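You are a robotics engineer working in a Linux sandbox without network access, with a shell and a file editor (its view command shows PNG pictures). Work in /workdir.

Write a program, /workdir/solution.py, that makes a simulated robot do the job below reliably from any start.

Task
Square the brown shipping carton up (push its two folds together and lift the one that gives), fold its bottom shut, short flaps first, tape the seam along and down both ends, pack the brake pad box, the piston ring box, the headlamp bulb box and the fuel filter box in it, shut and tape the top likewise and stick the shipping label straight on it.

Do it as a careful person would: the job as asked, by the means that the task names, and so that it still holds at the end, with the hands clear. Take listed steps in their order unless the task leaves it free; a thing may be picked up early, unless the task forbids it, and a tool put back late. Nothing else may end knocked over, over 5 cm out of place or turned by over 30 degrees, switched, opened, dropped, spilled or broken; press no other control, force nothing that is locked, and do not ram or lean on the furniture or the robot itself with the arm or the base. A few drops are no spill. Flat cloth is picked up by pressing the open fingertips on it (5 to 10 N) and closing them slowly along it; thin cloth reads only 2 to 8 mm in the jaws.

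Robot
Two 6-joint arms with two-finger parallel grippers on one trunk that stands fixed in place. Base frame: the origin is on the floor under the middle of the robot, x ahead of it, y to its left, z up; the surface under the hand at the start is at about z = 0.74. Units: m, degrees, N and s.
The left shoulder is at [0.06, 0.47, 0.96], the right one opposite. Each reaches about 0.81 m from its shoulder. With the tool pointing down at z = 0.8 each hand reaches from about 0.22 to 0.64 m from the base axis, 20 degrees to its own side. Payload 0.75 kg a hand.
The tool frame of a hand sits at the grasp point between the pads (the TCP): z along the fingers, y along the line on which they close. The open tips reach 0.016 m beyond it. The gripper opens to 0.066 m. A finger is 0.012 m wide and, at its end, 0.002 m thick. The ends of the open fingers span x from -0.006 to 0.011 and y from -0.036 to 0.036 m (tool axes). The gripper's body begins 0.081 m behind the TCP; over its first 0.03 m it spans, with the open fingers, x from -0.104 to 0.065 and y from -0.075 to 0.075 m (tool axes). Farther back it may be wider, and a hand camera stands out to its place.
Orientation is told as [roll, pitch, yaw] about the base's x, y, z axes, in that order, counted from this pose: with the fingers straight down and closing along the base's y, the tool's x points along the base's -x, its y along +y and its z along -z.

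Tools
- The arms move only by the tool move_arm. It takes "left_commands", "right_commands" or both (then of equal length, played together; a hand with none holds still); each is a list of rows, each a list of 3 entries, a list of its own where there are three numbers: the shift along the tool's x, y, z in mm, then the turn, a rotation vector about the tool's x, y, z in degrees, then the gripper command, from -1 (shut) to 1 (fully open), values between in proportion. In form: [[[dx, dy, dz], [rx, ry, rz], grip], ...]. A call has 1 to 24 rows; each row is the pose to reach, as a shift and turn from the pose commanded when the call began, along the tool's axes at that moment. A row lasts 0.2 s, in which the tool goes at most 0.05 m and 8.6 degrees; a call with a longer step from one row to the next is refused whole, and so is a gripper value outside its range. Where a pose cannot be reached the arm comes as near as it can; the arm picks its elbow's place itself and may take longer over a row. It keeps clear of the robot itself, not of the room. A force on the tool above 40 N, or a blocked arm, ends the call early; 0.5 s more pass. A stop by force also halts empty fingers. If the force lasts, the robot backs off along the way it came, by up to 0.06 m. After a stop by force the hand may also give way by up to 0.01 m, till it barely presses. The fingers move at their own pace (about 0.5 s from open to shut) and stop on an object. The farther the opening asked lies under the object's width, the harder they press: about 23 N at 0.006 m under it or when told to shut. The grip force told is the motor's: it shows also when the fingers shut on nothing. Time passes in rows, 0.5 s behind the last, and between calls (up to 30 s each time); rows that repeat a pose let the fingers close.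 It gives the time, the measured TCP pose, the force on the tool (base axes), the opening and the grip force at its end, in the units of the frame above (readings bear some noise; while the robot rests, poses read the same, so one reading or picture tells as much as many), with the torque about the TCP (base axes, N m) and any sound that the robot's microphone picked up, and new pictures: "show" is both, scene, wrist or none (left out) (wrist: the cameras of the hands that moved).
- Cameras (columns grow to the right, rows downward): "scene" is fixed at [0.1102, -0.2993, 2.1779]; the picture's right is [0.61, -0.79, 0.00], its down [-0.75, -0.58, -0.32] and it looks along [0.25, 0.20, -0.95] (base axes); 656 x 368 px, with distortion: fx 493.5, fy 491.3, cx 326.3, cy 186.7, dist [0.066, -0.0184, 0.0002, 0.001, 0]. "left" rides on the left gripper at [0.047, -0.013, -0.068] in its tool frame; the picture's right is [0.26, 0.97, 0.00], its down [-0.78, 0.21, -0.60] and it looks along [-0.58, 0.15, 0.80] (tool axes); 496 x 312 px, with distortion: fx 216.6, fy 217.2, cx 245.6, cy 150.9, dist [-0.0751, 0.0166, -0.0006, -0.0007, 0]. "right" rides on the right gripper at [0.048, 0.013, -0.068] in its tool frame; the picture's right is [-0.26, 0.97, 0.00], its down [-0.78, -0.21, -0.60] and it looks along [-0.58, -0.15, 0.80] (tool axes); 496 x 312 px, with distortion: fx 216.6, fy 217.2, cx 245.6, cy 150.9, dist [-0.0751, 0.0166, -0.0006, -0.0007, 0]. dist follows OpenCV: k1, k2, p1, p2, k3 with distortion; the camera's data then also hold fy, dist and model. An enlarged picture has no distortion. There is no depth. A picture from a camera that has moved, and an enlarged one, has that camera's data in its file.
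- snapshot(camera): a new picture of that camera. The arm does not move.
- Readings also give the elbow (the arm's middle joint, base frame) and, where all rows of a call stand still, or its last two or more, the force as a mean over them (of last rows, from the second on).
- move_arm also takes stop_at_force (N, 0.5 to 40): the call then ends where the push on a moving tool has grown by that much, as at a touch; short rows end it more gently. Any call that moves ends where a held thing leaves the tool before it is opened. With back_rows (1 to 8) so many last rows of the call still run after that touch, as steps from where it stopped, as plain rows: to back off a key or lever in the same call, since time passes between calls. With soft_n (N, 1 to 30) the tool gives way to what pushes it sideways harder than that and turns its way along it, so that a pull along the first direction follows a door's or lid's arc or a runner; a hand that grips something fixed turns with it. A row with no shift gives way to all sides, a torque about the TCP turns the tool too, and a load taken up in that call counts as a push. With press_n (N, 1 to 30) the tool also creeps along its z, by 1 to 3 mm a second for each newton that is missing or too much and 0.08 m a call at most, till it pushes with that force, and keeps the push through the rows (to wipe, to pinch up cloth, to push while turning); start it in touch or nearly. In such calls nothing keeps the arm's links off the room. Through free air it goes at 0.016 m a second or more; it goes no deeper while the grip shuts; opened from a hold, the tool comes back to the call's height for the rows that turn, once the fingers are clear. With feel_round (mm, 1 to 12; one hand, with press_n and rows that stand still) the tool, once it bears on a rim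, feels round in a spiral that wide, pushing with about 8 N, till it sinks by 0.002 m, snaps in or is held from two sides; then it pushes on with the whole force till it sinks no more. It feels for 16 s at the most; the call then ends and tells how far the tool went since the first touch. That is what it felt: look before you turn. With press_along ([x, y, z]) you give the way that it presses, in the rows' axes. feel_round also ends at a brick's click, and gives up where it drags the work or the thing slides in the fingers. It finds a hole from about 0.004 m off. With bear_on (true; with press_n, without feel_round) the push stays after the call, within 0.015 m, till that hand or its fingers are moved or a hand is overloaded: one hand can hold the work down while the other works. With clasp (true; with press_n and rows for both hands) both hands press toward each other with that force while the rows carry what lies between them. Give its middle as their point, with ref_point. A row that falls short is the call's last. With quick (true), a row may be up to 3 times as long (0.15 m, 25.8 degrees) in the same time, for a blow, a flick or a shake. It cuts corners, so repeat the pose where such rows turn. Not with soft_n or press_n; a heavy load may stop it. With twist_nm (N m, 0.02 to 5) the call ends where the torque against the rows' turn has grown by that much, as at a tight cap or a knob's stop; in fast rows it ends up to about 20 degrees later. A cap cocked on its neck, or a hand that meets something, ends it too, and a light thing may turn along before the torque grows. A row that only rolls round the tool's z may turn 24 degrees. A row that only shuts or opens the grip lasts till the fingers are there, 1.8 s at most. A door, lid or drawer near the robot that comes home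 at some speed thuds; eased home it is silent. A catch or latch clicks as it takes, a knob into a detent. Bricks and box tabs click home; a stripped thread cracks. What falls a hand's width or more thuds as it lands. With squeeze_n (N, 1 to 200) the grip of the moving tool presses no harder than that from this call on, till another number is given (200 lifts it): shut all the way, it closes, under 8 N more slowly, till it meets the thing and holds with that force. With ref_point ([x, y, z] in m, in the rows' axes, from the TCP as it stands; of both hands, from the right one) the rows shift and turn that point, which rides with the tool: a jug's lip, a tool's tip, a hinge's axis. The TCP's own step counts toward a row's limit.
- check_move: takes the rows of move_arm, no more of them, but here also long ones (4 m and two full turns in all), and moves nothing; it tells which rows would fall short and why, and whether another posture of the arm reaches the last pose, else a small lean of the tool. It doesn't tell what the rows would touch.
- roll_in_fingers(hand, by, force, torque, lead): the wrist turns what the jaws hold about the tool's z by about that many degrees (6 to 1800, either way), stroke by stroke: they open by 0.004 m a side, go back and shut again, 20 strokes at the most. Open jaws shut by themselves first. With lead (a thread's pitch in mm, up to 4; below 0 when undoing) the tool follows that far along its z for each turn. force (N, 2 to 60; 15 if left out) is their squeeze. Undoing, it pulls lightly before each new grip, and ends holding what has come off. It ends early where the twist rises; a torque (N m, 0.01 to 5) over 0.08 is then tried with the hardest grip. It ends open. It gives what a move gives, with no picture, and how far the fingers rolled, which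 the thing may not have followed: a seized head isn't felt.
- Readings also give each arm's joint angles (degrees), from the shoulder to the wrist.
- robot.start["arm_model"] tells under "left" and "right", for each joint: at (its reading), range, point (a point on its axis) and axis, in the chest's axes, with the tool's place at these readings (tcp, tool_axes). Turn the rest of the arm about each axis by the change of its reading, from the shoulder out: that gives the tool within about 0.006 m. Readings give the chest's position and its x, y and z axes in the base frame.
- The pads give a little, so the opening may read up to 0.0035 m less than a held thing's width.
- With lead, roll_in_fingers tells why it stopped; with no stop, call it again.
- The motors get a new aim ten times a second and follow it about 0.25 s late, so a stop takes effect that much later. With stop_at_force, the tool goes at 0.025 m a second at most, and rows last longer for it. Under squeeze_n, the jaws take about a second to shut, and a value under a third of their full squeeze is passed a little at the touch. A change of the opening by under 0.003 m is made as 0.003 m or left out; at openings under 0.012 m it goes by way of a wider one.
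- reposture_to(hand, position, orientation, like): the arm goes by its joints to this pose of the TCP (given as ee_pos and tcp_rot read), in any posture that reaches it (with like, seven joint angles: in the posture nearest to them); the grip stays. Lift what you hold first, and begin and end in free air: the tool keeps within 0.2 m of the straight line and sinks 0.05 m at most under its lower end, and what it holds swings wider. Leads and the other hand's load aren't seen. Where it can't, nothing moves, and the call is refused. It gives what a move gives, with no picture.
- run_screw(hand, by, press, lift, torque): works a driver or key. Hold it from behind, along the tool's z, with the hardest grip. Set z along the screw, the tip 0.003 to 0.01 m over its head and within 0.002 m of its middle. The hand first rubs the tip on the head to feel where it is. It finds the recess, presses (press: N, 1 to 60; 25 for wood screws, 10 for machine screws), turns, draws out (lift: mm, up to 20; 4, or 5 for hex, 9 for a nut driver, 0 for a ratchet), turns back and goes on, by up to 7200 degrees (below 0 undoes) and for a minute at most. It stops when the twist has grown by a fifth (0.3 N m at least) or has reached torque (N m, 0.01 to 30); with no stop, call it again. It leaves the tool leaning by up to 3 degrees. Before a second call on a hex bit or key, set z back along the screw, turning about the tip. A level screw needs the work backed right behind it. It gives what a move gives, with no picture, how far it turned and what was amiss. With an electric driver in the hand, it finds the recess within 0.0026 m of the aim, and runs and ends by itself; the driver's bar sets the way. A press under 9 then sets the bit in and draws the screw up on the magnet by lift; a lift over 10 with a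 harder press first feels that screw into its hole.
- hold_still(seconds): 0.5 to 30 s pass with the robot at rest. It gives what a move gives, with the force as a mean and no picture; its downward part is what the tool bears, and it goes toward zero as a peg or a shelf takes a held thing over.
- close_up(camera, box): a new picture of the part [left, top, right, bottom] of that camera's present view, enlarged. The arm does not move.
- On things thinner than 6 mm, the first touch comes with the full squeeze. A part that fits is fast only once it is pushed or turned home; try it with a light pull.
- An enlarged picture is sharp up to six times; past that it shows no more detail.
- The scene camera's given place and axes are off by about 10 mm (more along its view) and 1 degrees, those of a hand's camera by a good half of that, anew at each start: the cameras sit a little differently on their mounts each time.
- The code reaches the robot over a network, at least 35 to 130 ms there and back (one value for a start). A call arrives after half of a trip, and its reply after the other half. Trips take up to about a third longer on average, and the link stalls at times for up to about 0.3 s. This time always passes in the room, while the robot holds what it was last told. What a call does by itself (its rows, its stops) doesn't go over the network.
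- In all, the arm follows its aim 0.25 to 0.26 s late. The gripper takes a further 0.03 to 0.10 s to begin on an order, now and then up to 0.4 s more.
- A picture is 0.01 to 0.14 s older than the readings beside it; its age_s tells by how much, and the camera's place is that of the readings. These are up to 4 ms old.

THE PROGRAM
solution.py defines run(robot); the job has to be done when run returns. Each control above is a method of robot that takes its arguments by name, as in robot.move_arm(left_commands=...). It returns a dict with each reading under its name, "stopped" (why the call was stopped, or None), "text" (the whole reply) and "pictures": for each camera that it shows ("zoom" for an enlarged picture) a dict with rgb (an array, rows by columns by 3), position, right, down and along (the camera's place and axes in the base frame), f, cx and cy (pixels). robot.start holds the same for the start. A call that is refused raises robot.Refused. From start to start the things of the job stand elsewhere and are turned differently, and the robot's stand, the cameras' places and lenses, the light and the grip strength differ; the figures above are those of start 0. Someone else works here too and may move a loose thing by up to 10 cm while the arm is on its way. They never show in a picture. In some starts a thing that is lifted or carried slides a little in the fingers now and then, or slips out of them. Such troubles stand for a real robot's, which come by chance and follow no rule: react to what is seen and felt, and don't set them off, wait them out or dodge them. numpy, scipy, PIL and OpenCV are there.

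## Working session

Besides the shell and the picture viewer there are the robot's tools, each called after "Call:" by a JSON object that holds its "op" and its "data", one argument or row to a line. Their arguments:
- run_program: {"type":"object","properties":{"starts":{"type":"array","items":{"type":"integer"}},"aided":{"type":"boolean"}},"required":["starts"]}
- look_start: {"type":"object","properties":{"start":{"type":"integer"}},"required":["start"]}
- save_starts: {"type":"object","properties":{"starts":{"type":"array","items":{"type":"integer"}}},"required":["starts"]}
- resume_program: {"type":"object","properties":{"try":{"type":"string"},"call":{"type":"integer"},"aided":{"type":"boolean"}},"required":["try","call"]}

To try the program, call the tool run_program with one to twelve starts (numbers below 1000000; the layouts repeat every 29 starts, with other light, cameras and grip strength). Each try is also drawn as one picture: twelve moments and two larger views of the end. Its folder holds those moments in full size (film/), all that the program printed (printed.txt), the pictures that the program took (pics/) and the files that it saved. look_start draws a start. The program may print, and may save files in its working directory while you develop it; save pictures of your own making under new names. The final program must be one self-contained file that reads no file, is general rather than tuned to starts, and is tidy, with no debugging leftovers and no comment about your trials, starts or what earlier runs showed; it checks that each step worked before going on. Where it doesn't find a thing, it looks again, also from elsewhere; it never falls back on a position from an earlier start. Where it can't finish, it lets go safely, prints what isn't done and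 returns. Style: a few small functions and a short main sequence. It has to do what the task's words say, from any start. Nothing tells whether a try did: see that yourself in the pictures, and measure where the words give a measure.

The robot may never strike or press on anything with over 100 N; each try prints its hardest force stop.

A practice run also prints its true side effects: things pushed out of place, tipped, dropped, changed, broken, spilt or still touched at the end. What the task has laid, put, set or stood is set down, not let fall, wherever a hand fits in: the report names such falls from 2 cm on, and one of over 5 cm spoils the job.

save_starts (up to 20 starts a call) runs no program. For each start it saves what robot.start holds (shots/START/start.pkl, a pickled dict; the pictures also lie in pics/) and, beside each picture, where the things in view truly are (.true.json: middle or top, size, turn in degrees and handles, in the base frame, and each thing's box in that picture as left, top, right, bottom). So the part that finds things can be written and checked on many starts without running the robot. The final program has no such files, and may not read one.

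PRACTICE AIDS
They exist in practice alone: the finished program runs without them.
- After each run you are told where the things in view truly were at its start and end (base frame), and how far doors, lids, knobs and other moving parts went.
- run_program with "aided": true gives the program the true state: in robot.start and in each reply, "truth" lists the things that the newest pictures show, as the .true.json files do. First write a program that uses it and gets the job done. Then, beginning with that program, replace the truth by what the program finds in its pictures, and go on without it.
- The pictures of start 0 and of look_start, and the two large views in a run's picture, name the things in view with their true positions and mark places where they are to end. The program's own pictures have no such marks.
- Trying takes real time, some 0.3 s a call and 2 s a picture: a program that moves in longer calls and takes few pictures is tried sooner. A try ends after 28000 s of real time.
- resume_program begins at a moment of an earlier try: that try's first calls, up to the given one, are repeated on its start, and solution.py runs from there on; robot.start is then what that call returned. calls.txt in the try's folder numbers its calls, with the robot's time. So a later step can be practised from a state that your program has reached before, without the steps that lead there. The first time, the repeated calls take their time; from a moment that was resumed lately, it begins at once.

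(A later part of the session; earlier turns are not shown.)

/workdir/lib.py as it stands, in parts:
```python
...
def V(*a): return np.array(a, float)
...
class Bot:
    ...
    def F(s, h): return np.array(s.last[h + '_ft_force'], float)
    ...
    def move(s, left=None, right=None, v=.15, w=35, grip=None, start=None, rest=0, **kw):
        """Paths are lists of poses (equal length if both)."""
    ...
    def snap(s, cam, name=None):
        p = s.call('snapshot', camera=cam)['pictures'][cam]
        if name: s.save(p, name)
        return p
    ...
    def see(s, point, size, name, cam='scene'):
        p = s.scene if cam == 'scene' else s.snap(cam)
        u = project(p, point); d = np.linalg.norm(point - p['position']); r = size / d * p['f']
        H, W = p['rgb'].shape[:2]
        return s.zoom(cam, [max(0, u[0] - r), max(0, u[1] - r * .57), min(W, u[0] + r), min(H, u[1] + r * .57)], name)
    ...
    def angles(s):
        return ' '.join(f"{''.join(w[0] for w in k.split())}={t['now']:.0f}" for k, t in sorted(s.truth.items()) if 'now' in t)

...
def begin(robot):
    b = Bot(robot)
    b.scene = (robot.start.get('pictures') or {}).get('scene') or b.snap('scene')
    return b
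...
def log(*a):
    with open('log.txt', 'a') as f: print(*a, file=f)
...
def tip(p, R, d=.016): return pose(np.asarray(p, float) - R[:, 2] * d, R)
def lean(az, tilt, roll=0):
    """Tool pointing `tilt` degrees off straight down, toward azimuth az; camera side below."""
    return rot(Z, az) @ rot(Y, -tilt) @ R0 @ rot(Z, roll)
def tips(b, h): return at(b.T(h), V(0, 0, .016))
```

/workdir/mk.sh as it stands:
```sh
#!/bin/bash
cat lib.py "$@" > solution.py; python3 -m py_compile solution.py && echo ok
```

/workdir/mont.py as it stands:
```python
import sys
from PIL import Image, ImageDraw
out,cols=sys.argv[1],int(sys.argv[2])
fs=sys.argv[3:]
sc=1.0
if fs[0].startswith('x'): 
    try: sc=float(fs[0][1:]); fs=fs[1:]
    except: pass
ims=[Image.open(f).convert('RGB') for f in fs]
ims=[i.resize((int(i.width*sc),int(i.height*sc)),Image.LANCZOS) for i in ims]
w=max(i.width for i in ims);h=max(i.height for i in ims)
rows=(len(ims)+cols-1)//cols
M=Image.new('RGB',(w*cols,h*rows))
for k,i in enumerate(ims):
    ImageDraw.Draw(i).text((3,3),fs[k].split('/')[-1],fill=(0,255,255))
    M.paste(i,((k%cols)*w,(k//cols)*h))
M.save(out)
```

Call:
{"op": "run_program", "data": {
  "starts": [0],
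  "aided": true
}}

```text
start 0: the program ran to its end; ended at 19 s after 21 calls; force stops 0; side effects: spares carton is still touched; picture: runs/006_start0/film.png
truly, at the start (base frame, m): brake pad box middle [0.385, -0.308, 0.764], turned -11.0 degrees; brown shipping carton inside top [0.425, 0.125, 0.828], turned -90.0 degrees; piston ring box middle [0.372, -0.407, 0.76], turned -4.0 degrees; headlamp bulb box middle [0.534, -0.327, 0.769], turned -6.0 degrees; fuel filter box middle [0.521, -0.426, 0.768], turned -9.0 degrees; shipping label middle [0.555, 0.522, 0.824], turned -90.0 degrees; brown shipping carton left bottom flap middle [0.38, 0.16, 0.749], turned to 0.0 degrees (shut 90.0, open 0.0); brown shipping carton front bottom flap middle [0.376, 0.125, 0.742], turned to 0.0 degrees (shut 90.0, open 0.0); brown shipping carton left wall middle [0.47, 0.16, 0.749], turned to 2.0 degrees (shut 90.0, open 0.0); brown shipping carton back bottom flap middle [0.376, -0.045, 0.752], turned to 0.0 degrees (shut 90.0, open 0.0); brown shipping carton back wall middle [0.47, -0.045, 0.752], turned to 178.0 degrees (shut 90.0, open 0.0); brown shipping carton left top flap middle [0.56, 0.16, 0.749], turned to 0.0 degrees (shut 90.0, open 0.0); brown shipping carton front top flap middle [0.564, 0.125, 0.742], turned to 0.0 degrees (shut 90.0, open 0.0); brown shipping carton back top flap middle [0.564, -0.045, 0.752], turned to 0.0 degrees (shut 90.0, open 0.0); spares board middle [0.463, -0.368, 0.75], turned -97.0 degrees; red tape gun middle [0.494, 0.375, 0.778], turned 0.0 degrees
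truly, at the end (base frame, m): brown shipping carton middle [0.471, 0.125, 0.742], turned -91.0 degrees; brake pad box middle [0.385, -0.308, 0.764], turned -11.0 degrees; brown shipping carton inside top [0.426, 0.126, 0.829], turned -91.0 degrees; piston ring box middle [0.372, -0.407, 0.76], turned -4.0 degrees; headlamp bulb box middle [0.534, -0.327, 0.769], turned -6.0 degrees; fuel filter box middle [0.521, -0.426, 0.768], turned -9.0 degrees; shipping label middle [0.555, 0.522, 0.824], turned -90.0 degrees; brown shipping carton left wall middle [0.472, 0.161, 0.749], turned to 2.0 degrees (shut 90.0, open 0.0); brown shipping carton left bottom flap middle [0.382, 0.162, 0.749], turned to 0.0 degrees (shut 90.0, open 0.0); brown shipping carton left top flap middle [0.562, 0.159, 0.749], turned to 0.0 degrees (shut 90.0, open 0.0); brown shipping carton back wall middle [0.467, -0.044, 0.752], turned to 178.0 degrees (shut 90.0, open 0.0); red tape gun middle [0.494, 0.375, 0.778], turned 0.0 degrees; brown shipping carton right top flap middle [0.556, -0.081, 0.745], turned to -0.0 degrees (shut 90.0, open 0.0); brown shipping carton front bottom flap middle [0.377, 0.127, 0.742], turned to -0.0 degrees (shut 90.0, open 0.0); brown shipping carton front top flap middle [0.565, 0.123, 0.742], turned to 0.0 degrees (shut 90.0, open 0.0); brown shipping carton back top flap middle [0.561, -0.046, 0.752], turned to 0.0 degrees (shut 90.0, open 0.0)
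truly, parts that move: brown shipping carton left bottom flap turns from 90 (shut) to 0 (open) degrees: 0 at the start, 0 to 0 on the way, 0 at the end; brown shipping carton front bottom flap turns from 90 (shut) to 0 (open) degrees: 0 at the start, 0 to 0 on the way, -0 at the end; brown shipping carton left wall turns from 90 (shut) to 0 (open) degrees: 2 at the start, 2 to 2 on the way, 2 at the end; brown shipping carton back bottom flap turns from 90 (shut) to 0 (open) degrees: 0 at the start, 0 to 0 on the way, 0 at the end; brown shipping carton back wall turns from 90 (shut) to 0 (open) degrees: 178 at the start, 178 to 178 on the way, 178 at the end; brown shipping carton left top flap turns from 90 (shut) to 0 (open) degrees: 0 at the start, 0 to 0 on the way, 0 at the end; brown shipping carton front top flap turns from 90 (shut) to 0 (open) degrees: 0 at the start, 0 to 0 on the way, 0 at the end; brown shipping carton back top flap turns from 90 (shut) to 0 (open) degrees: 0 at the start, 0 to 0 on the way, 0 at the end
```

```bash
cd /workdir; R=$(ls -d runs/* | tail -1); cat $R/log.txt;  python3 mont.py v/a.png 3 $R/l1.png $R/l2.png $R/r1.png $R/r2.png $R/s2.png
```

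```text
2 L [0.471 0.264 0.745] [ 1.5 -1.3  2.7] R [ 0.47  -0.187  0.748] [-1.4 -0.6  2.2] bbf=0 btf=0 bw=178 fbf=0 ftf=0 lbf=0 ltf=0 lw=2
3 0.01 L [0.47  0.262 0.743] [-6.1  2.6  3. ] R [ 0.468 -0.179  0.746] [-5.7 -3.   1.9] bbf=0 btf=0 bw=178 fbf=0 ftf=0 lbf=0 ltf=0 lw=2
4 0.015 L [0.471 0.26  0.742] [-6.3  6.6  6.1] R [ 0.47  -0.178  0.746] [-7.3 -4.3  4.3] bbf=0 btf=0 bw=178 fbf=0 ftf=0 lbf=0 ltf=0 lw=2
5 0.02 L [0.472 0.255 0.742] [-6.9  6.9  6.1] R [ 0.471 -0.174  0.746] [-6.2 -4.8  5.5] bbf=0 btf=0 bw=178 fbf=0 ftf=0 lbf=0 ltf=0 lw=2
6 0.025 L [0.473 0.251 0.743] [-6.   5.8  2.9] R [ 0.472 -0.169  0.746] [-6.1 -6.2  5. ] bbf=0 btf=0 bw=178 fbf=0 ftf=0 lbf=0 ltf=0 lw=2
9 4 L [0.473 0.25  0.743] [-5.9  6.   5.9] R [ 0.467 -0.167  0.746] [-0.5 -1.  -2.9] bbf=0 btf=0 bw=178 fbf=0 ftf=0 lbf=0 ltf=0 lw=2 rbf=-0 rtf=-0 rw=2
10 8 L [0.473 0.25  0.743] [-5.1  6.4  4.4] R [ 0.465 -0.168  0.753] [ 0.3 -1.8 -4.3] bbf=0 btf=0 bw=178 fbf=0 ftf=0 lbf=0 ltf=0 lw=2 rbf=-0 rtf=-0 rw=2
11 12 L [0.473 0.25  0.743] [-5.5  5.5  5.1] R [ 0.464 -0.162  0.766] [ 0.6 -0.6 -4.3] bbf=0 btf=0 bw=178 fbf=0 ftf=0 lbf=0 ltf=0 lw=2 rbf=-0 rtf=-0 rw=2
12 16 L [0.473 0.249 0.743] [-4.1  6.4  5.1] R [ 0.466 -0.16   0.778] [ 0.6  0.3 -3.5] bbf=0 btf=0 bw=178 fbf=0 ftf=0 lbf=0 ltf=0 lw=2 rbf=-0 rtf=-0 rw=2
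13 20 L [0.473 0.249 0.743] [-4.4  5.1  6. ] R [ 0.465 -0.156  0.789] [ 0.4 -0.1 -4.5] bbf=0 btf=0 bw=178 fbf=0 ftf=0 lbf=0 ltf=0 lw=2 rbf=-0 rtf=-0 rw=2
14 24 L [0.473 0.249 0.743] [-4.7  4.5  4.3] R [ 0.465 -0.152  0.799] [ 0.6 -0.3 -4. ] bbf=0 btf=0 bw=178 fbf=0 ftf=0 lbf=0 ltf=0 lw=2 rbf=-0 rtf=-0 rw=2
15 28 L [0.473 0.249 0.743] [-4.8  4.8  4.8] R [ 0.466 -0.147  0.809] [ 0.5  0.9 -3.2] bbf=0 btf=0 bw=178 fbf=0 ftf=0 lbf=0 ltf=0 lw=2 rbf=-0 rtf=-0 rw=2
16 32 L [0.473 0.249 0.743] [-3.5  5.6  3.8] R [ 0.466 -0.141  0.818] [-0.2 -0.2 -4.1] bbf=0 btf=0 bw=178 fbf=0 ftf=0 lbf=0 ltf=0 lw=2 rbf=-0 rtf=-0 rw=2
17 36 L [0.473 0.249 0.743] [-4.6  4.2  4.7] R [ 0.467 -0.134  0.828] [ 0.4  0.5 -3.9] bbf=0 btf=0 bw=178 fbf=0 ftf=0 lbf=0 ltf=0 lw=2 rbf=-0 rtf=-0 rw=2
18 40 L [0.474 0.248 0.743] [-4.   5.4  4.8] R [ 0.467 -0.127  0.837] [ 0.2  0.3 -3.3] bbf=0 btf=0 bw=178 fbf=-0 ftf=0 lbf=0 ltf=0 lw=2 rbf=-0 rtf=-0 rw=2
21
```

View /workdir/v/a.png

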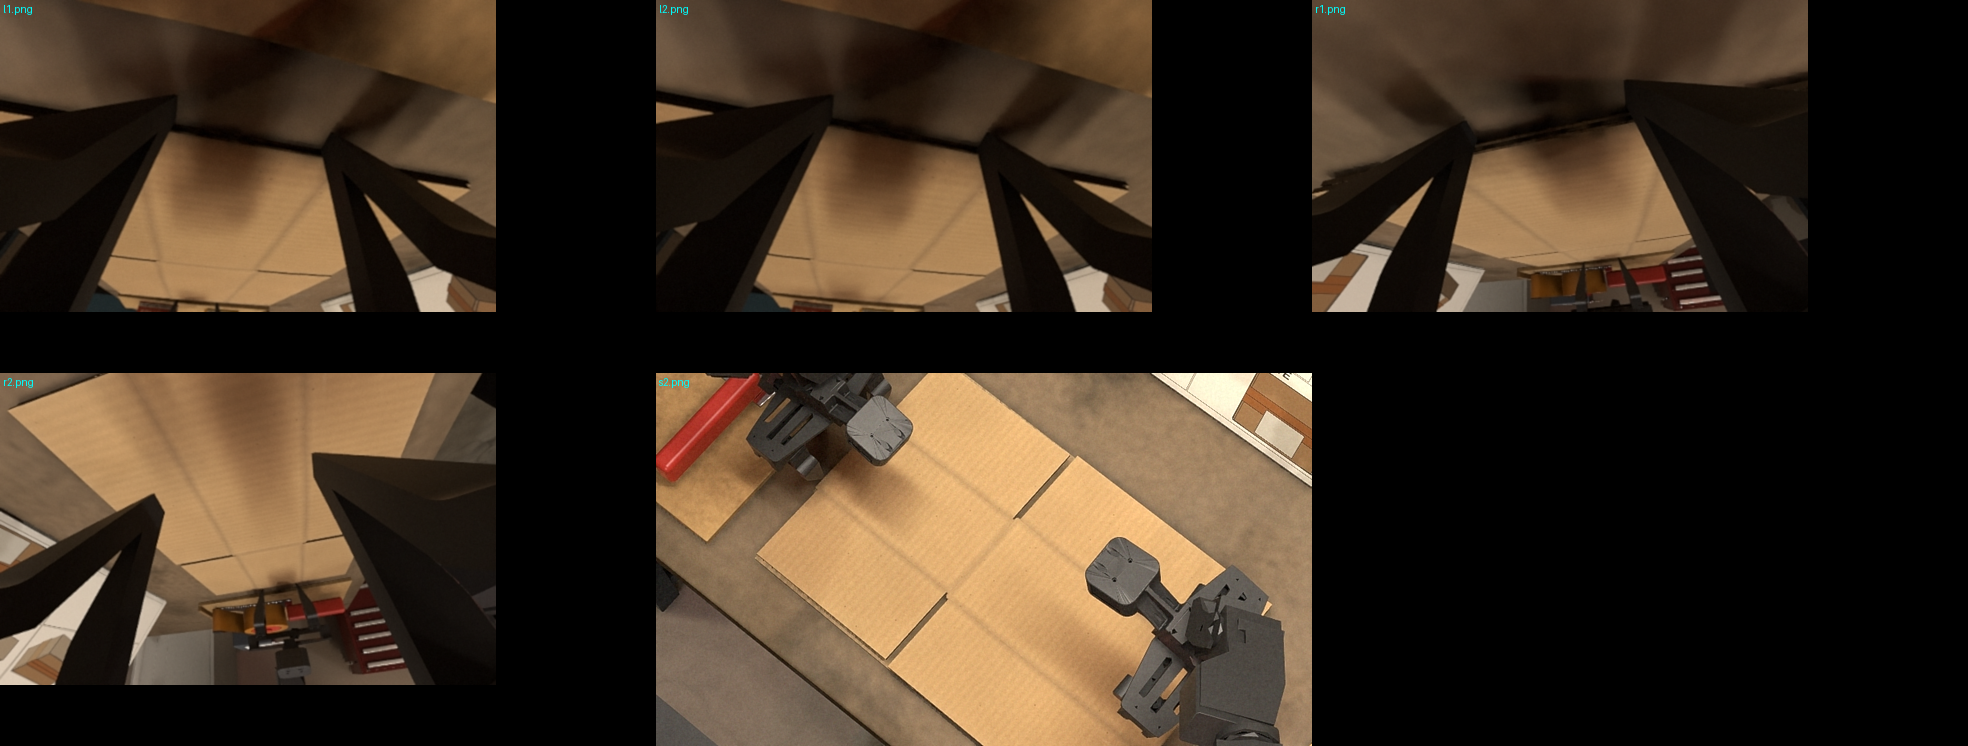

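```bash
cd /workdir; cat > e2.py <<'EOF'
def run(robot):
    b = begin(robot)
    RL, RR = lean(-90, 10), lean(90, 25)
    b.move(left=tip(V(.47,.268,.80), RL), right=tip(V(.47,-.19,.80), RR))
    b.move(left=tip(V(.47,.268,.738), RL), right=tip(V(.47,-.19,.741), RR), v=.06)
    def rep(*a): log(b.n, *a, 'L', tips(b,'left'), b.F('left'), 'R', tips(b,'right'), b.F('right'), b.angles())
    for d in (.025,.03,.035,.04):
        b.move(left=tip(V(.47,.268-d,.738), RL), right=tip(V(.47,-.19+d,.741), RR), v=.06); rep(d)
    b.snap('left','l1'); b.snap('right','r1')
    for a in range(4, 41, 6):
        p = V(.47, .005+.015-.168*np.cos(np.radians(a)), .743+.168*np.sin(np.radians(a)))
        b.move(right=tip(p,RR), v=.05, show='scene'); rep(a)
    b.snap('left','l2'); b.snap('right','r2'); b.see(V(.47,.04,.78),.3,'s2')
    log(b.n)
EOF
./mk.sh e2.py
```

```text
ok
```

Call:
{"op": "run_program", "data": {
  "starts": [0],
  "aided": true
}}

```text
start 0: the program ran to its end; ended at 16 s after 18 calls; force stops 0; side effects: spares carton right is still touched; spares carton left is still touched; picture: runs/007_start0/film.png
truly, at the start (base frame, m): brake pad box middle [0.385, -0.308, 0.764], turned -11.0 degrees; brown shipping carton inside top [0.425, 0.125, 0.828], turned -90.0 degrees; piston ring box middle [0.372, -0.407, 0.76], turned -4.0 degrees; headlamp bulb box middle [0.534, -0.327, 0.769], turned -6.0 degrees; fuel filter box middle [0.521, -0.426, 0.768], turned -9.0 degrees; shipping label middle [0.555, 0.522, 0.824], turned -90.0 degrees; brown shipping carton left bottom flap middle [0.38, 0.16, 0.749], turned to 0.0 degrees (shut 90.0, open 0.0); brown shipping carton front bottom flap middle [0.376, 0.125, 0.742],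 turned to 0.0 degrees (shut 90.0, open 0.0); brown shipping carton left wall middle [0.47, 0.16, 0.749], turned to 2.0 degrees (shut 90.0, open 0.0); brown shipping carton back bottom flap middle [0.376, -0.045, 0.752], turned to 0.0 degrees (shut 90.0, open 0.0); brown shipping carton back wall middle [0.47, -0.045, 0.752], turned to 178.0 degrees (shut 90.0, open 0.0); brown shipping carton left top flap middle [0.56, 0.16, 0.749], turned to 0.0 degrees (shut 90.0, open 0.0); brown shipping carton front top flap middle [0.564, 0.125, 0.742], turned to 0.0 degrees (shut 90.0, open 0.0); brown shipping carton back top flap middle [0.564, -0.045, 0.752], turned to 0.0 degrees (shut 90.0, open 0.0); spares board middle [0.463, -0.368, 0.75], turned -97.0 degrees; red tape gun middle [0.494, 0.375, 0.778], turned 0.0 degrees
truly, at the end (base frame, m): brown shipping carton middle [0.477, 0.128, 0.767], turned -89.0 degrees; brake pad box middle [0.385, -0.308, 0.764], turned -11.0 degrees; brown shipping carton inside top [0.432, 0.145, 0.852], turned -89.0 degrees; piston ring box middle [0.372, -0.407, 0.76], turned -4.0 degrees; headlamp bulb box middle [0.534, -0.327, 0.769], turned -6.0 degrees; fuel filter box middle [0.521, -0.426, 0.768], turned -9.0 degrees; shipping label middle [0.555, 0.522, 0.824], turned -90.0 degrees; brown shipping carton left wall middle [0.476, 0.163, 0.766], turned to 2.0 degrees (shut 90.0, open 0.0); brown shipping carton right wall middle [0.482, -0.072, 0.814], turned to 2.0 degrees (shut 90.0, open 0.0); brown shipping carton left top flap middle [0.566, 0.166, 0.766], turned to 0.0 degrees (shut 90.0, open 0.0); brown shipping carton right top flap middle [0.572, -0.07, 0.814], turned to -0.0 degrees (shut 90.0, open 0.0);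 brown shipping carton left bottom flap middle [0.386, 0.161, 0.767], turned to 0.0 degrees (shut 90.0, open 0.0); brown shipping carton back wall middle [0.481, -0.036, 0.813], turned to 178.0 degrees (shut 90.0, open 0.0); red tape gun middle [0.494, 0.375, 0.778], turned 0.0 degrees; brown shipping carton right bottom flap middle [0.392, -0.074, 0.814], turned to -0.0 degrees (shut 90.0, open 0.0); brown shipping carton front top flap middle [0.571, 0.13, 0.767], turned to 0.1 degrees (shut 90.0, open 0.0)
truly, parts that move: brown shipping carton left bottom flap turns from 90 (shut) to 0 (open) degrees: 0 at the start, 0 to 0 on the way, 0 at the end; brown shipping carton front bottom flap turns from 90 (shut) to 0 (open) degrees: 0 at the start, 0 to 0 on the way, 0 at the end; brown shipping carton left wall turns from 90 (shut) to 0 (open) degrees: 2 at the start, 2 to 2 on the way, 2 at the end; brown shipping carton back bottom flap turns from 90 (shut) to 0 (open) degrees: 0 at the start, 0 to 0 on the way, 0 at the end; brown shipping carton back wall turns from 90 (shut) to 0 (open) degrees: 178 at the start, 178 to 178 on the way, 178 at the end; brown shipping carton left top flap turns from 90 (shut) to 0 (open) degrees: 0 at the start, 0 to 0 on the way, 0 at the end; brown shipping carton front top flap turns from 90 (shut) to 0 (open) degrees: 0 at the start, 0 to 0.1 on the way, 0.1 at the end; brown shipping carton back top flap turns from 90 (shut) to 0 (open) degrees: 0 at the start, 0 to 0 on the way, 0 at the end
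```

```bash
cd /workdir; R=$(ls -d runs/* | tail -1); cat $R/log.txt;  python3 mont.py v/a.png 3 $R/l2.png $R/r2.png $R/s2.png
```

```text
3 0.025 L [0.474 0.26  0.742] [-11.6  12.1  17.8] R [ 0.478 -0.178  0.747] [-6.2 -5.7  3.3] bbf=0 btf=0 bw=178 fbf=0 ftf=0 lbf=0 ltf=0 lw=2
4 0.03 L [0.475 0.257 0.742] [-10.7  12.5  14.6] R [ 0.479 -0.175  0.747] [ -9.2 -11.   14. ] bbf=0 btf=0 bw=178 fbf=0 ftf=0 lbf=0 ltf=0 lw=2
5 0.035 L [0.477 0.253 0.742] [-10.3  12.5  15.6] R [ 0.48  -0.171  0.747] [ -8.  -11.5  12.6] bbf=0 btf=0 bw=178 fbf=0 ftf=0 lbf=0 ltf=0 lw=2
6 0.04 L [0.478 0.248 0.742] [-9.1 13.7 10.4] R [ 0.481 -0.168  0.747] [ -9.2 -12.5  12. ] bbf=0 btf=0 bw=178 fbf=0 ftf=0 lbf=0 ltf=0 lw=2
9 4 L [0.479 0.247 0.743] [-4.4  9.3  8.1] R [ 0.48  -0.168  0.747] [ 0.2 -6.3 -1.2] bbf=0 btf=0 bw=178 fbf=0 ftf=0 lbf=0 ltf=0 lw=2 rbf=-0 rtf=-0 rw=2
10 10 L [0.478 0.246 0.743] [-4.8  9.2  7.4] R [ 0.476 -0.169  0.755] [ 0.9 -6.7 -4.9] bbf=0 btf=0 bw=178 fbf=0 ftf=0 lbf=0 ltf=0 lw=2 rbf=-0 rtf=-0 rw=2
11 16 L [0.478 0.246 0.743] [-4.6 10.1  6.9] R [ 0.477 -0.168  0.772] [ 0.3 -9.1 -5.5] bbf=0 btf=0 bw=178 fbf=0 ftf=0 lbf=0 ltf=0 lw=2 rbf=-0 rtf=-0 rw=2
12 22 L [0.478 0.246 0.743] [-5.  10.8  8.3] R [ 0.479 -0.166  0.789] [-0.7 -9.5 -3.9] bbf=0 btf=0 bw=178 fbf=0 ftf=0 lbf=0 ltf=0 lw=2 rbf=-0 rtf=-0 rw=2
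13 28 L [0.479 0.247 0.742] [-4.  10.2  8.9] R [ 0.483 -0.164  0.804] [ -1.  -12.2  -3.3] bbf=0 btf=0 bw=178 fbf=0 ftf=0 lbf=0 ltf=0 lw=2 rbf=-0 rtf=-0 rw=2
14 34 L [0.48  0.247 0.742] [-4.6 10.9  7.4] R [ 0.487 -0.161  0.818] [ -1.3 -14.2  -2.3] bbf=0 btf=0 bw=178 fbf=0 ftf=0 lbf=0 ltf=0 lw=2 rbf=-0 rtf=-0 rw=2
15 40 L [0.48  0.248 0.742] [-5.4  9.9  8.4] R [ 0.493 -0.158  0.833] [ -2.2 -17.4  -0.3] bbf=0 btf=0 bw=178 fbf=0 ftf=0 lbf=0 ltf=0 lw=2 rbf=-0 rtf=-0 rw=2
18
```

View /workdir/v/a.png

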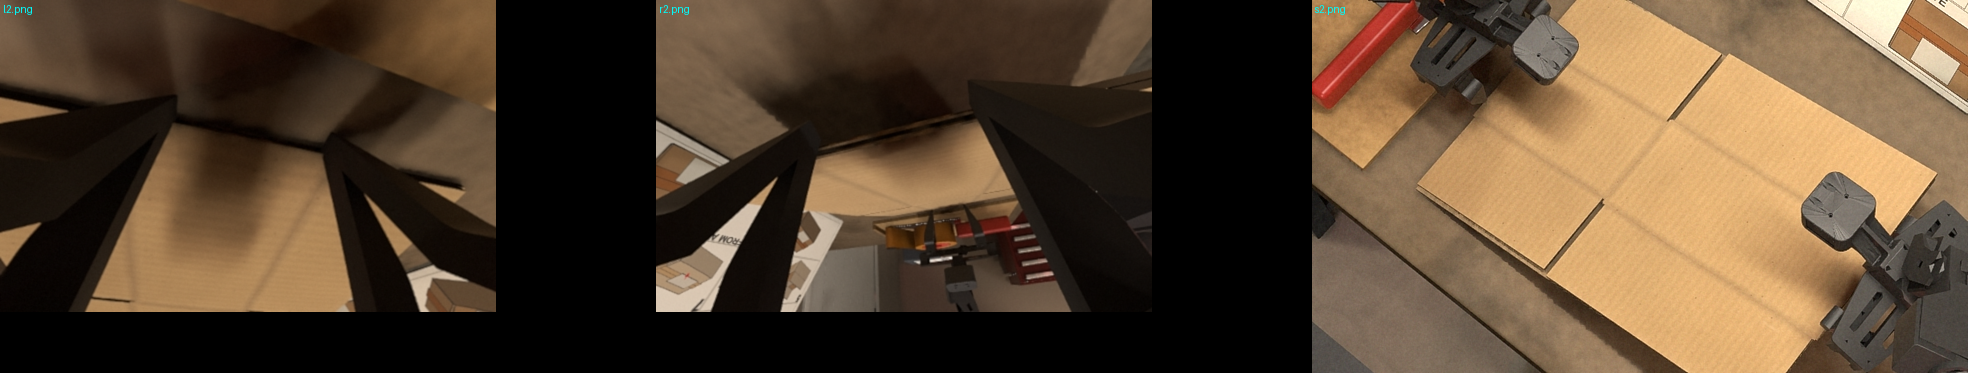

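```bash
cd /workdir; cat > e2.py <<'EOF'
def run(robot):
    b = begin(robot)
    RL, RR = lean(-90, 10), lean(90, 25)
    b.move(left=tip(V(.47,.268,.80), RL), right=tip(V(.47,-.19,.80), RR))
    b.move(left=tip(V(.47,.268,.741), RL), right=tip(V(.47,-.19,.744), RR), v=.06)
    def rep(*a): log(b.n, *a, 'L', tips(b,'left'), b.F('left'), 'R', tips(b,'right'), b.F('right'), b.truth['left wall']['now'], b.truth['left wall']['pivot'], b.truth['back wall']['pivot'])
    d=.04
    b.move(left=tip(V(.465,.268-d,.741), RL), right=tip(V(.465,-.19+d,.744), RR), v=.06); rep(d)
    b.move(right=tip(V(.465,-.19+d,.765), RR), v=.06, show='scene'); rep(d)
    for d in np.arange(.046,.1,.006):
        r=b.move(left=tip(V(.465-(d-.04)*.5,.268-d,.741), RL), right=tip(V(.465-(d-.04)*.5,-.19+d,.765), RR), v=.06, show='scene'); rep(d)
        if r['stopped']: break
    b.snap('left','l2'); b.snap('right','r2'); b.see(V(.47,.04,.78),.3,'s2')
    log(b.n)
EOF
./mk.sh e2.py
```

```text
ok
```

Call:
{"op": "run_program", "data": {
  "starts": [0],
  "aided": true
}}

```text
start 0: the program ran to its end; ended at 14 s after 14 calls; force stops 0; side effects: spares carton is still touched; spares carton right is still touched; picture: runs/008_start0/film.png
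truly, at the start (base frame, m): brake pad box middle [0.385, -0.308, 0.764], turned -11.0 degrees; brown shipping carton inside top [0.425, 0.125, 0.828], turned -90.0 degrees; piston ring box middle [0.372, -0.407, 0.76], turned -4.0 degrees; headlamp bulb box middle [0.534, -0.327, 0.769], turned -6.0 degrees; fuel filter box middle [0.521, -0.426, 0.768], turned -9.0 degrees; shipping label middle [0.555, 0.522, 0.824], turned -90.0 degrees; brown shipping carton left bottom flap middle [0.38, 0.16, 0.749], turned to 0.0 degrees (shut 90.0, open 0.0); brown shipping carton front bottom flap middle [0.376, 0.125, 0.742], turned to 0.0 degrees (shut 90.0, open 0.0); brown shipping carton left wall middle [0.47, 0.16, 0.749], turned to 2.0 degrees (shut 90.0, open 0.0); brown shipping carton back bottom flap middle [0.376, -0.045, 0.752], turned to 0.0 degrees (shut 90.0, open 0.0); brown shipping carton back wall middle [0.47, -0.045, 0.752], turned to 178.0 degrees (shut 90.0, open 0.0); brown shipping carton left top flap middle [0.56, 0.16, 0.749], turned to 0.0 degrees (shut 90.0, open 0.0); brown shipping carton front top flap middle [0.564, 0.125, 0.742], turned to 0.0 degrees (shut 90.0, open 0.0); brown shipping carton back top flap middle [0.564, -0.045, 0.752], turned to 0.0 degrees (shut 90.0, open 0.0); spares board middle [0.463, -0.368, 0.75], turned -97.0 degrees; red tape gun middle [0.494, 0.375, 0.778], turned 0.0 degrees
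truly, at the end (base frame, m): brown shipping carton middle [0.478, 0.122, 0.743], turned -90.0 degrees; brake pad box middle [0.385, -0.308, 0.764], turned -11.0 degrees; brown shipping carton inside top [0.433, 0.124, 0.83], turned -90.0 degrees; piston ring box middle [0.372, -0.407, 0.76], turned -4.0 degrees; headlamp bulb box middle [0.534, -0.327, 0.769], turned -6.0 degrees; fuel filter box middle [0.521, -0.426, 0.768], turned -9.0 degrees; shipping label middle [0.555, 0.522, 0.824], turned -90.0 degrees; brown shipping carton left wall middle [0.478, 0.158, 0.75], turned to 2.0 degrees (shut 90.0, open 0.0); brown shipping carton right wall middle [0.478, -0.083, 0.749], turned to 2.0 degrees (shut 90.0, open 0.0); brown shipping carton left bottom flap middle [0.388, 0.158, 0.75], turned to -0.1 degrees (shut 90.0, open 0.0); brown shipping carton right bottom flap middle [0.388, -0.083, 0.749], turned to -0.0 degrees (shut 90.0, open 0.0); brown shipping carton back wall middle [0.478, -0.047, 0.755], turned to 178.0 degrees (shut 90.0, open 0.0); brown shipping carton left top flap middle [0.568, 0.158, 0.75], turned to -0.0 degrees (shut 90.0, open 0.0); brown shipping carton right top flap middle [0.568, -0.083, 0.749], turned to -0.0 degrees (shut 90.0, open 0.0); red tape gun middle [0.494, 0.375, 0.778], turned 0.0 degrees; brown shipping carton back bottom flap middle [0.384, -0.047, 0.755], turned to 0.0 degrees (shut 90.0, open 0.0)
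truly, parts that move: brown shipping carton left bottom flap turns from 90 (shut) to 0 (open) degrees: 0 at the start, -0.1 to 0 on the way, -0.1 at the end; brown shipping carton front bottom flap turns from 90 (shut) to 0 (open) degrees: 0 at the start, 0 to 0.4 on the way, 0.4 at the end; brown shipping carton left wall turns from 90 (shut) to 0 (open) degrees: 2 at the start, 2 to 2 on the way, 2 at the end; brown shipping carton back bottom flap turns from 90 (shut) to 0 (open) degrees: 0 at the start, 0 to 0 on the way, 0 at the end; brown shipping carton back wall turns from 90 (shut) to 0 (open) degrees: 178 at the start, 178 to 178 on the way, 178 at the end; brown shipping carton left top flap turns from 90 (shut) to 0 (open) degrees: 0 at the start, 0 to 0 on the way, -0 at the end; brown shipping carton front top flap turns from 90 (shut) to 0 (open) degrees: 0 at the start, 0 to 0.4 on the way, 0.4 at the end; brown shipping carton back top flap turns from 90 (shut) to 0 (open) degrees: 0 at the start, 0 to 0 on the way, 0 at the end
```

```bash
cd /workdir; R=$(ls -d runs/* | tail -1); cat $R/log.txt;  python3 mont.py v/a.png 3 $R/l2.png $R/r2.png $R/s2.png
```

```text
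3 0.04 L [0.472 0.248 0.742] [-5.6  9.7  5. ] R [ 0.472 -0.167  0.747] [-12.3 -14.2  11.6] 2.0 [0.477, 0.075, 0.75] [0.476, -0.165, 0.751]
4 0.04 L [0.472 0.246 0.742] [-5.8  9.1  4.7] R [ 0.469 -0.169  0.749] [ 1.5 -4.2 -5.3] 2.0 [0.475, 0.073, 0.752] [0.473, -0.167, 0.754]
5 0.046 L [0.472 0.245 0.742] [-4.5 11.7  5.8] R [ 0.469 -0.17   0.75 ] [ 1.8 -7.2 -3.3] 2.0 [0.475, 0.073, 0.752] [0.473, -0.167, 0.754]
6 0.052 L [0.471 0.245 0.742] [-2.9 12.   6.9] R [ 0.469 -0.17   0.75 ] [  0.1 -10.9  -3.3] 2.0 [0.475, 0.072, 0.752] [0.474, -0.168, 0.754]
7 0.057999999999999996 L [0.471 0.245 0.742] [-3.4 15.1  7.1] R [ 0.47 -0.17  0.75] [ -0.9 -13.4  -1.7] 2.0 [0.476, 0.072, 0.752] [0.475, -0.168, 0.754]
8 0.064 L [0.472 0.245 0.743] [-5.7 18.6  7.4] R [ 0.471 -0.17   0.75 ] [ -3.2 -17.2  -1.8] 2.0 [0.476, 0.072, 0.752] [0.475, -0.168, 0.755]
9 0.06999999999999999 L [0.473 0.245 0.743] [-5.1 20.3  8.8] R [ 0.472 -0.17   0.75 ] [ -0.3 -18.2  -1.3] 2.0 [0.477, 0.072, 0.752] [0.476, -0.167, 0.755]
10 0.07599999999999998 L [0.473 0.245 0.743] [-4.7 22.4  8.9] R [ 0.473 -0.17   0.75 ] [ -1.4 -20.8  -1.7] 2.0 [0.477, 0.073, 0.752] [0.477, -0.167, 0.754]
   NOTE 11 stops so far: 1 | stopped in row 1 (left hand): the arm was blocked (hand on something outside); the commanded pose is now the measured one
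11 0.08199999999999999 L [0.474 0.245 0.743] [0.1 0.1 3.2] R [ 0.474 -0.171  0.751] [-3.7 -1.7 -0.8] 2.0 [0.478, 0.073, 0.752] [0.478, -0.167, 0.755]
14
```

View /workdir/v/a.png

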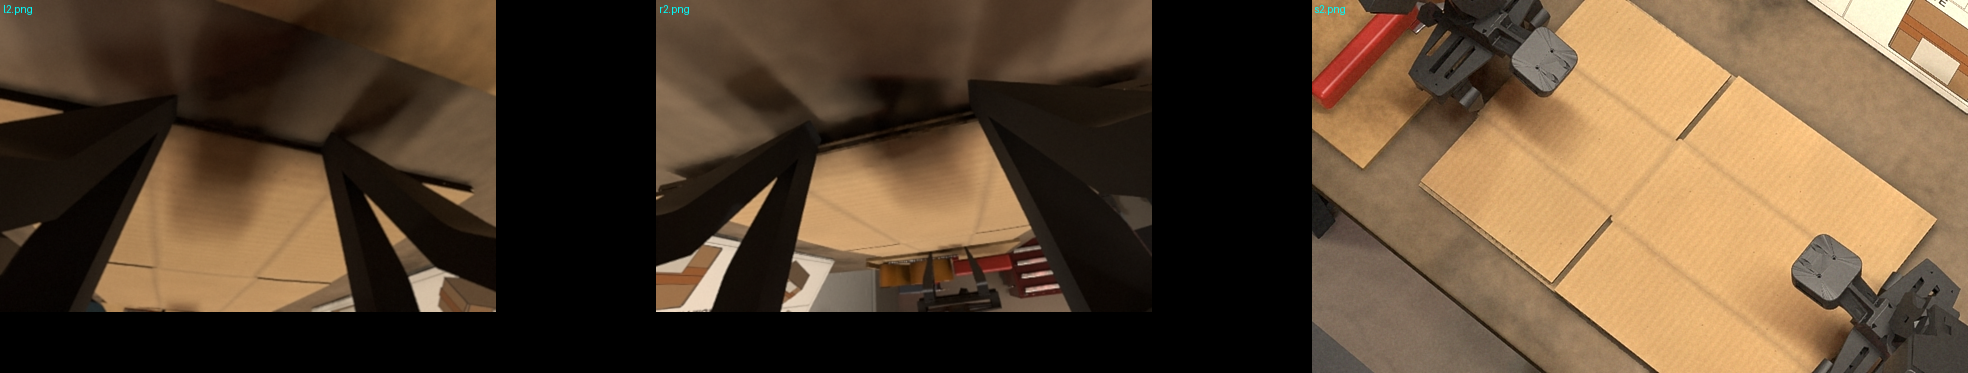

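```bash
cd /workdir; cat > e3.py <<'EOF'
def run(robot):
    b = begin(robot)
    b.move(left=tip(V(.47,.262,.80), lean(-90,10)), right=tip(V(.47,-.19,.80), lean(90,35)))
    b.move(left=tip(V(.47,.272,.752), lean(-90,15)), right=tip(V(.47,-.19,.76), lean(90,35)))
    b.snap('left','l0'); b.snap('right','r0')
    b.see(V(.47,-.165,.748),.05,'r1','right')
    b.see(V(.42,-.165,.748),.02,'r2','right')
    b.see(V(.47,.245,.745),.05,'l1','left')
    b.move(left=tip(V(.47,.262,.85), lean(-90,10)), right=tip(V(.47,-.19,.85), lean(90,35)))
    b.move(left=tip(V(.32,.22,.85), lean(0,40)), right=tip(V(.32,-.13,.85), lean(0,40)))
    b.move(left=tip(V(.32,.22,.765), lean(0,45)), right=tip(V(.32,-.13,.765), lean(0,45)))
    b.snap('left','l3'); b.snap('right','r3')
    b.see(V(.36,-.165,.748),.025,'r4','right')
    b.see(V(.36,.245,.745),.025,'l4','left')
EOF
./mk.sh e3.py
```

```text
ok
```

Call:
{"op": "run_program", "data": {
  "starts": [0]
}}

```text
start 0: the program crashed; ended at 11 s after 17 calls; force stops 0; side effects: none; picture: runs/009_start0/film.png
truly, at the start (base frame, m): brake pad box middle [0.385, -0.308, 0.764], turned -11.0 degrees; brown shipping carton inside top [0.425, 0.125, 0.828], turned -90.0 degrees; piston ring box middle [0.372, -0.407, 0.76], turned -4.0 degrees; headlamp bulb box middle [0.534, -0.327, 0.769], turned -6.0 degrees; fuel filter box middle [0.521, -0.426, 0.768], turned -9.0 degrees; shipping label middle [0.555, 0.522, 0.824], turned -90.0 degrees; brown shipping carton left bottom flap middle [0.38, 0.16, 0.749], turned to 0.0 degrees (shut 90.0, open 0.0); brown shipping carton front bottom flap middle [0.376, 0.125, 0.742], turned to 0.0 degrees (shut 90.0, open 0.0); brown shipping carton left wall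 middle [0.47, 0.16, 0.749], turned to 2.0 degrees (shut 90.0, open 0.0); brown shipping carton back bottom flap middle [0.376, -0.045, 0.752], turned to 0.0 degrees (shut 90.0, open 0.0); brown shipping carton back wall middle [0.47, -0.045, 0.752], turned to 178.0 degrees (shut 90.0, open 0.0); brown shipping carton left top flap middle [0.56, 0.16, 0.749], turned to 0.0 degrees (shut 90.0, open 0.0); brown shipping carton front top flap middle [0.564, 0.125, 0.742], turned to 0.0 degrees (shut 90.0, open 0.0); brown shipping carton back top flap middle [0.564, -0.045, 0.752], turned to 0.0 degrees (shut 90.0, open 0.0); spares board middle [0.463, -0.368, 0.75], turned -97.0 degrees; red tape gun middle [0.494, 0.375, 0.778], turned 0.0 degrees
truly, at the end (base frame, m): brown shipping carton middle [0.47, 0.125, 0.742], turned -90.0 degrees; brake pad box middle [0.385, -0.308, 0.764], turned -11.0 degrees; brown shipping carton inside top [0.425, 0.125, 0.828], turned -90.0 degrees; piston ring box middle [0.372, -0.407, 0.76], turned -4.0 degrees; headlamp bulb box middle [0.534, -0.327, 0.769], turned -6.0 degrees; fuel filter box middle [0.521, -0.426, 0.768], turned -9.0 degrees; shipping label middle [0.555, 0.522, 0.824], turned -90.0 degrees; brown shipping carton right bottom flap middle [0.38, -0.08, 0.745], turned to -0.0 degrees (shut 90.0, open 0.0); brown shipping carton left bottom flap middle [0.38, 0.16, 0.749], turned to 0.0 degrees (shut 90.0, open 0.0); brown shipping carton back bottom flap middle [0.376, -0.045, 0.752], turned to 0.0 degrees (shut 90.0, open 0.0); brown shipping carton right wall middle [0.47, -0.08, 0.745], turned to 2.0 degrees (shut 90.0, open 0.0); brown shipping carton front bottom flap middle [0.376, 0.125, 0.742],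 turned to 0.0 degrees (shut 90.0, open 0.0); brown shipping carton left wall middle [0.47, 0.16, 0.749], turned to 2.0 degrees (shut 90.0, open 0.0); brown shipping carton back wall middle [0.47, -0.045, 0.752], turned to 178.0 degrees (shut 90.0, open 0.0); red tape gun middle [0.494, 0.375, 0.778], turned 0.0 degrees; brown shipping carton left top flap middle [0.56, 0.16, 0.749], turned to 0.0 degrees (shut 90.0, open 0.0)
truly, parts that move: brown shipping carton left bottom flap turns from 90 (shut) to 0 (open) degrees: 0 at the start, 0 to 0 on the way, 0 at the end; brown shipping carton front bottom flap turns from 90 (shut) to 0 (open) degrees: 0 at the start, 0 to 0 on the way, 0 at the end; brown shipping carton left wall turns from 90 (shut) to 0 (open) degrees: 2 at the start, 2 to 2 on the way, 2 at the end; brown shipping carton back bottom flap turns from 90 (shut) to 0 (open) degrees: 0 at the start, 0 to 0 on the way, 0 at the end; brown shipping carton back wall turns from 90 (shut) to 0 (open) degrees: 178 at the start, 178 to 178 on the way, 178 at the end; brown shipping carton left top flap turns from 90 (shut) to 0 (open) degrees: 0 at the start, 0 to 0 on the way, 0 at the end; brown shipping carton front top flap turns from 90 (shut) to 0 (open) degrees: 0 at the start, 0 to 0 on the way, 0 at the end; brown shipping carton back top flap turns from 90 (shut) to 0 (open) degrees: 0 at the start, 0 to 0 on the way, 0 at the end
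Traceback (most recent call last):
  File "solution.py", line 192, in run
    b.see(V(.36,-.165,.748),.025,'r4','right')
    ~~~~~^^^^^^^^^^^^^^^^^^^^^^^^^^^^^^^^^^^^^
  File "solution.py", line 142, in see
    return s.zoom(cam, [max(0, u[0] - r), max(0, u[1] - r * .57), min(W, u[0] + r), min(H, u[1] + r * .57)], name)
           ~~~~~~^^^^^^^^^^^^^^^^^^^^^^^^^^^^^^^^^^^^^^^^^^^^^^^^^^^^^^^^^^^^^^^^^^^^^^^^^^^^^^^^^^^^^^^^^^^^^^^^^
  File "solution.py", line 132, in zoom
    p = s.call('close_up', camera=cam, box=[int(round(b)) for b in box])['pictures']['zoom']
        ~~~~~~^^^^^^^^^^^^^^^^^^^^^^^^^^^^^^^^^^^^^^^^^^^^^^^^^^^^^^^^^^
  File "solution.py", line 72, in call
    return s.note(getattr(s.robot, name)(**kw))
                  ~~~~~~~~~~~~~~~~~~~~~~^^^^^^
Refused: -13 is not a number from 0 to 312
```

```bash
cd /workdir; R=$(ls -d runs/* | tail -1); cat $R/log.txt;  python3 mont.py v/a.png 3 x1.3 $R/r[0-4].png $R/l[0134].png
```

```text
cat: runs/009_start0/log.txt: No such file or directory
```

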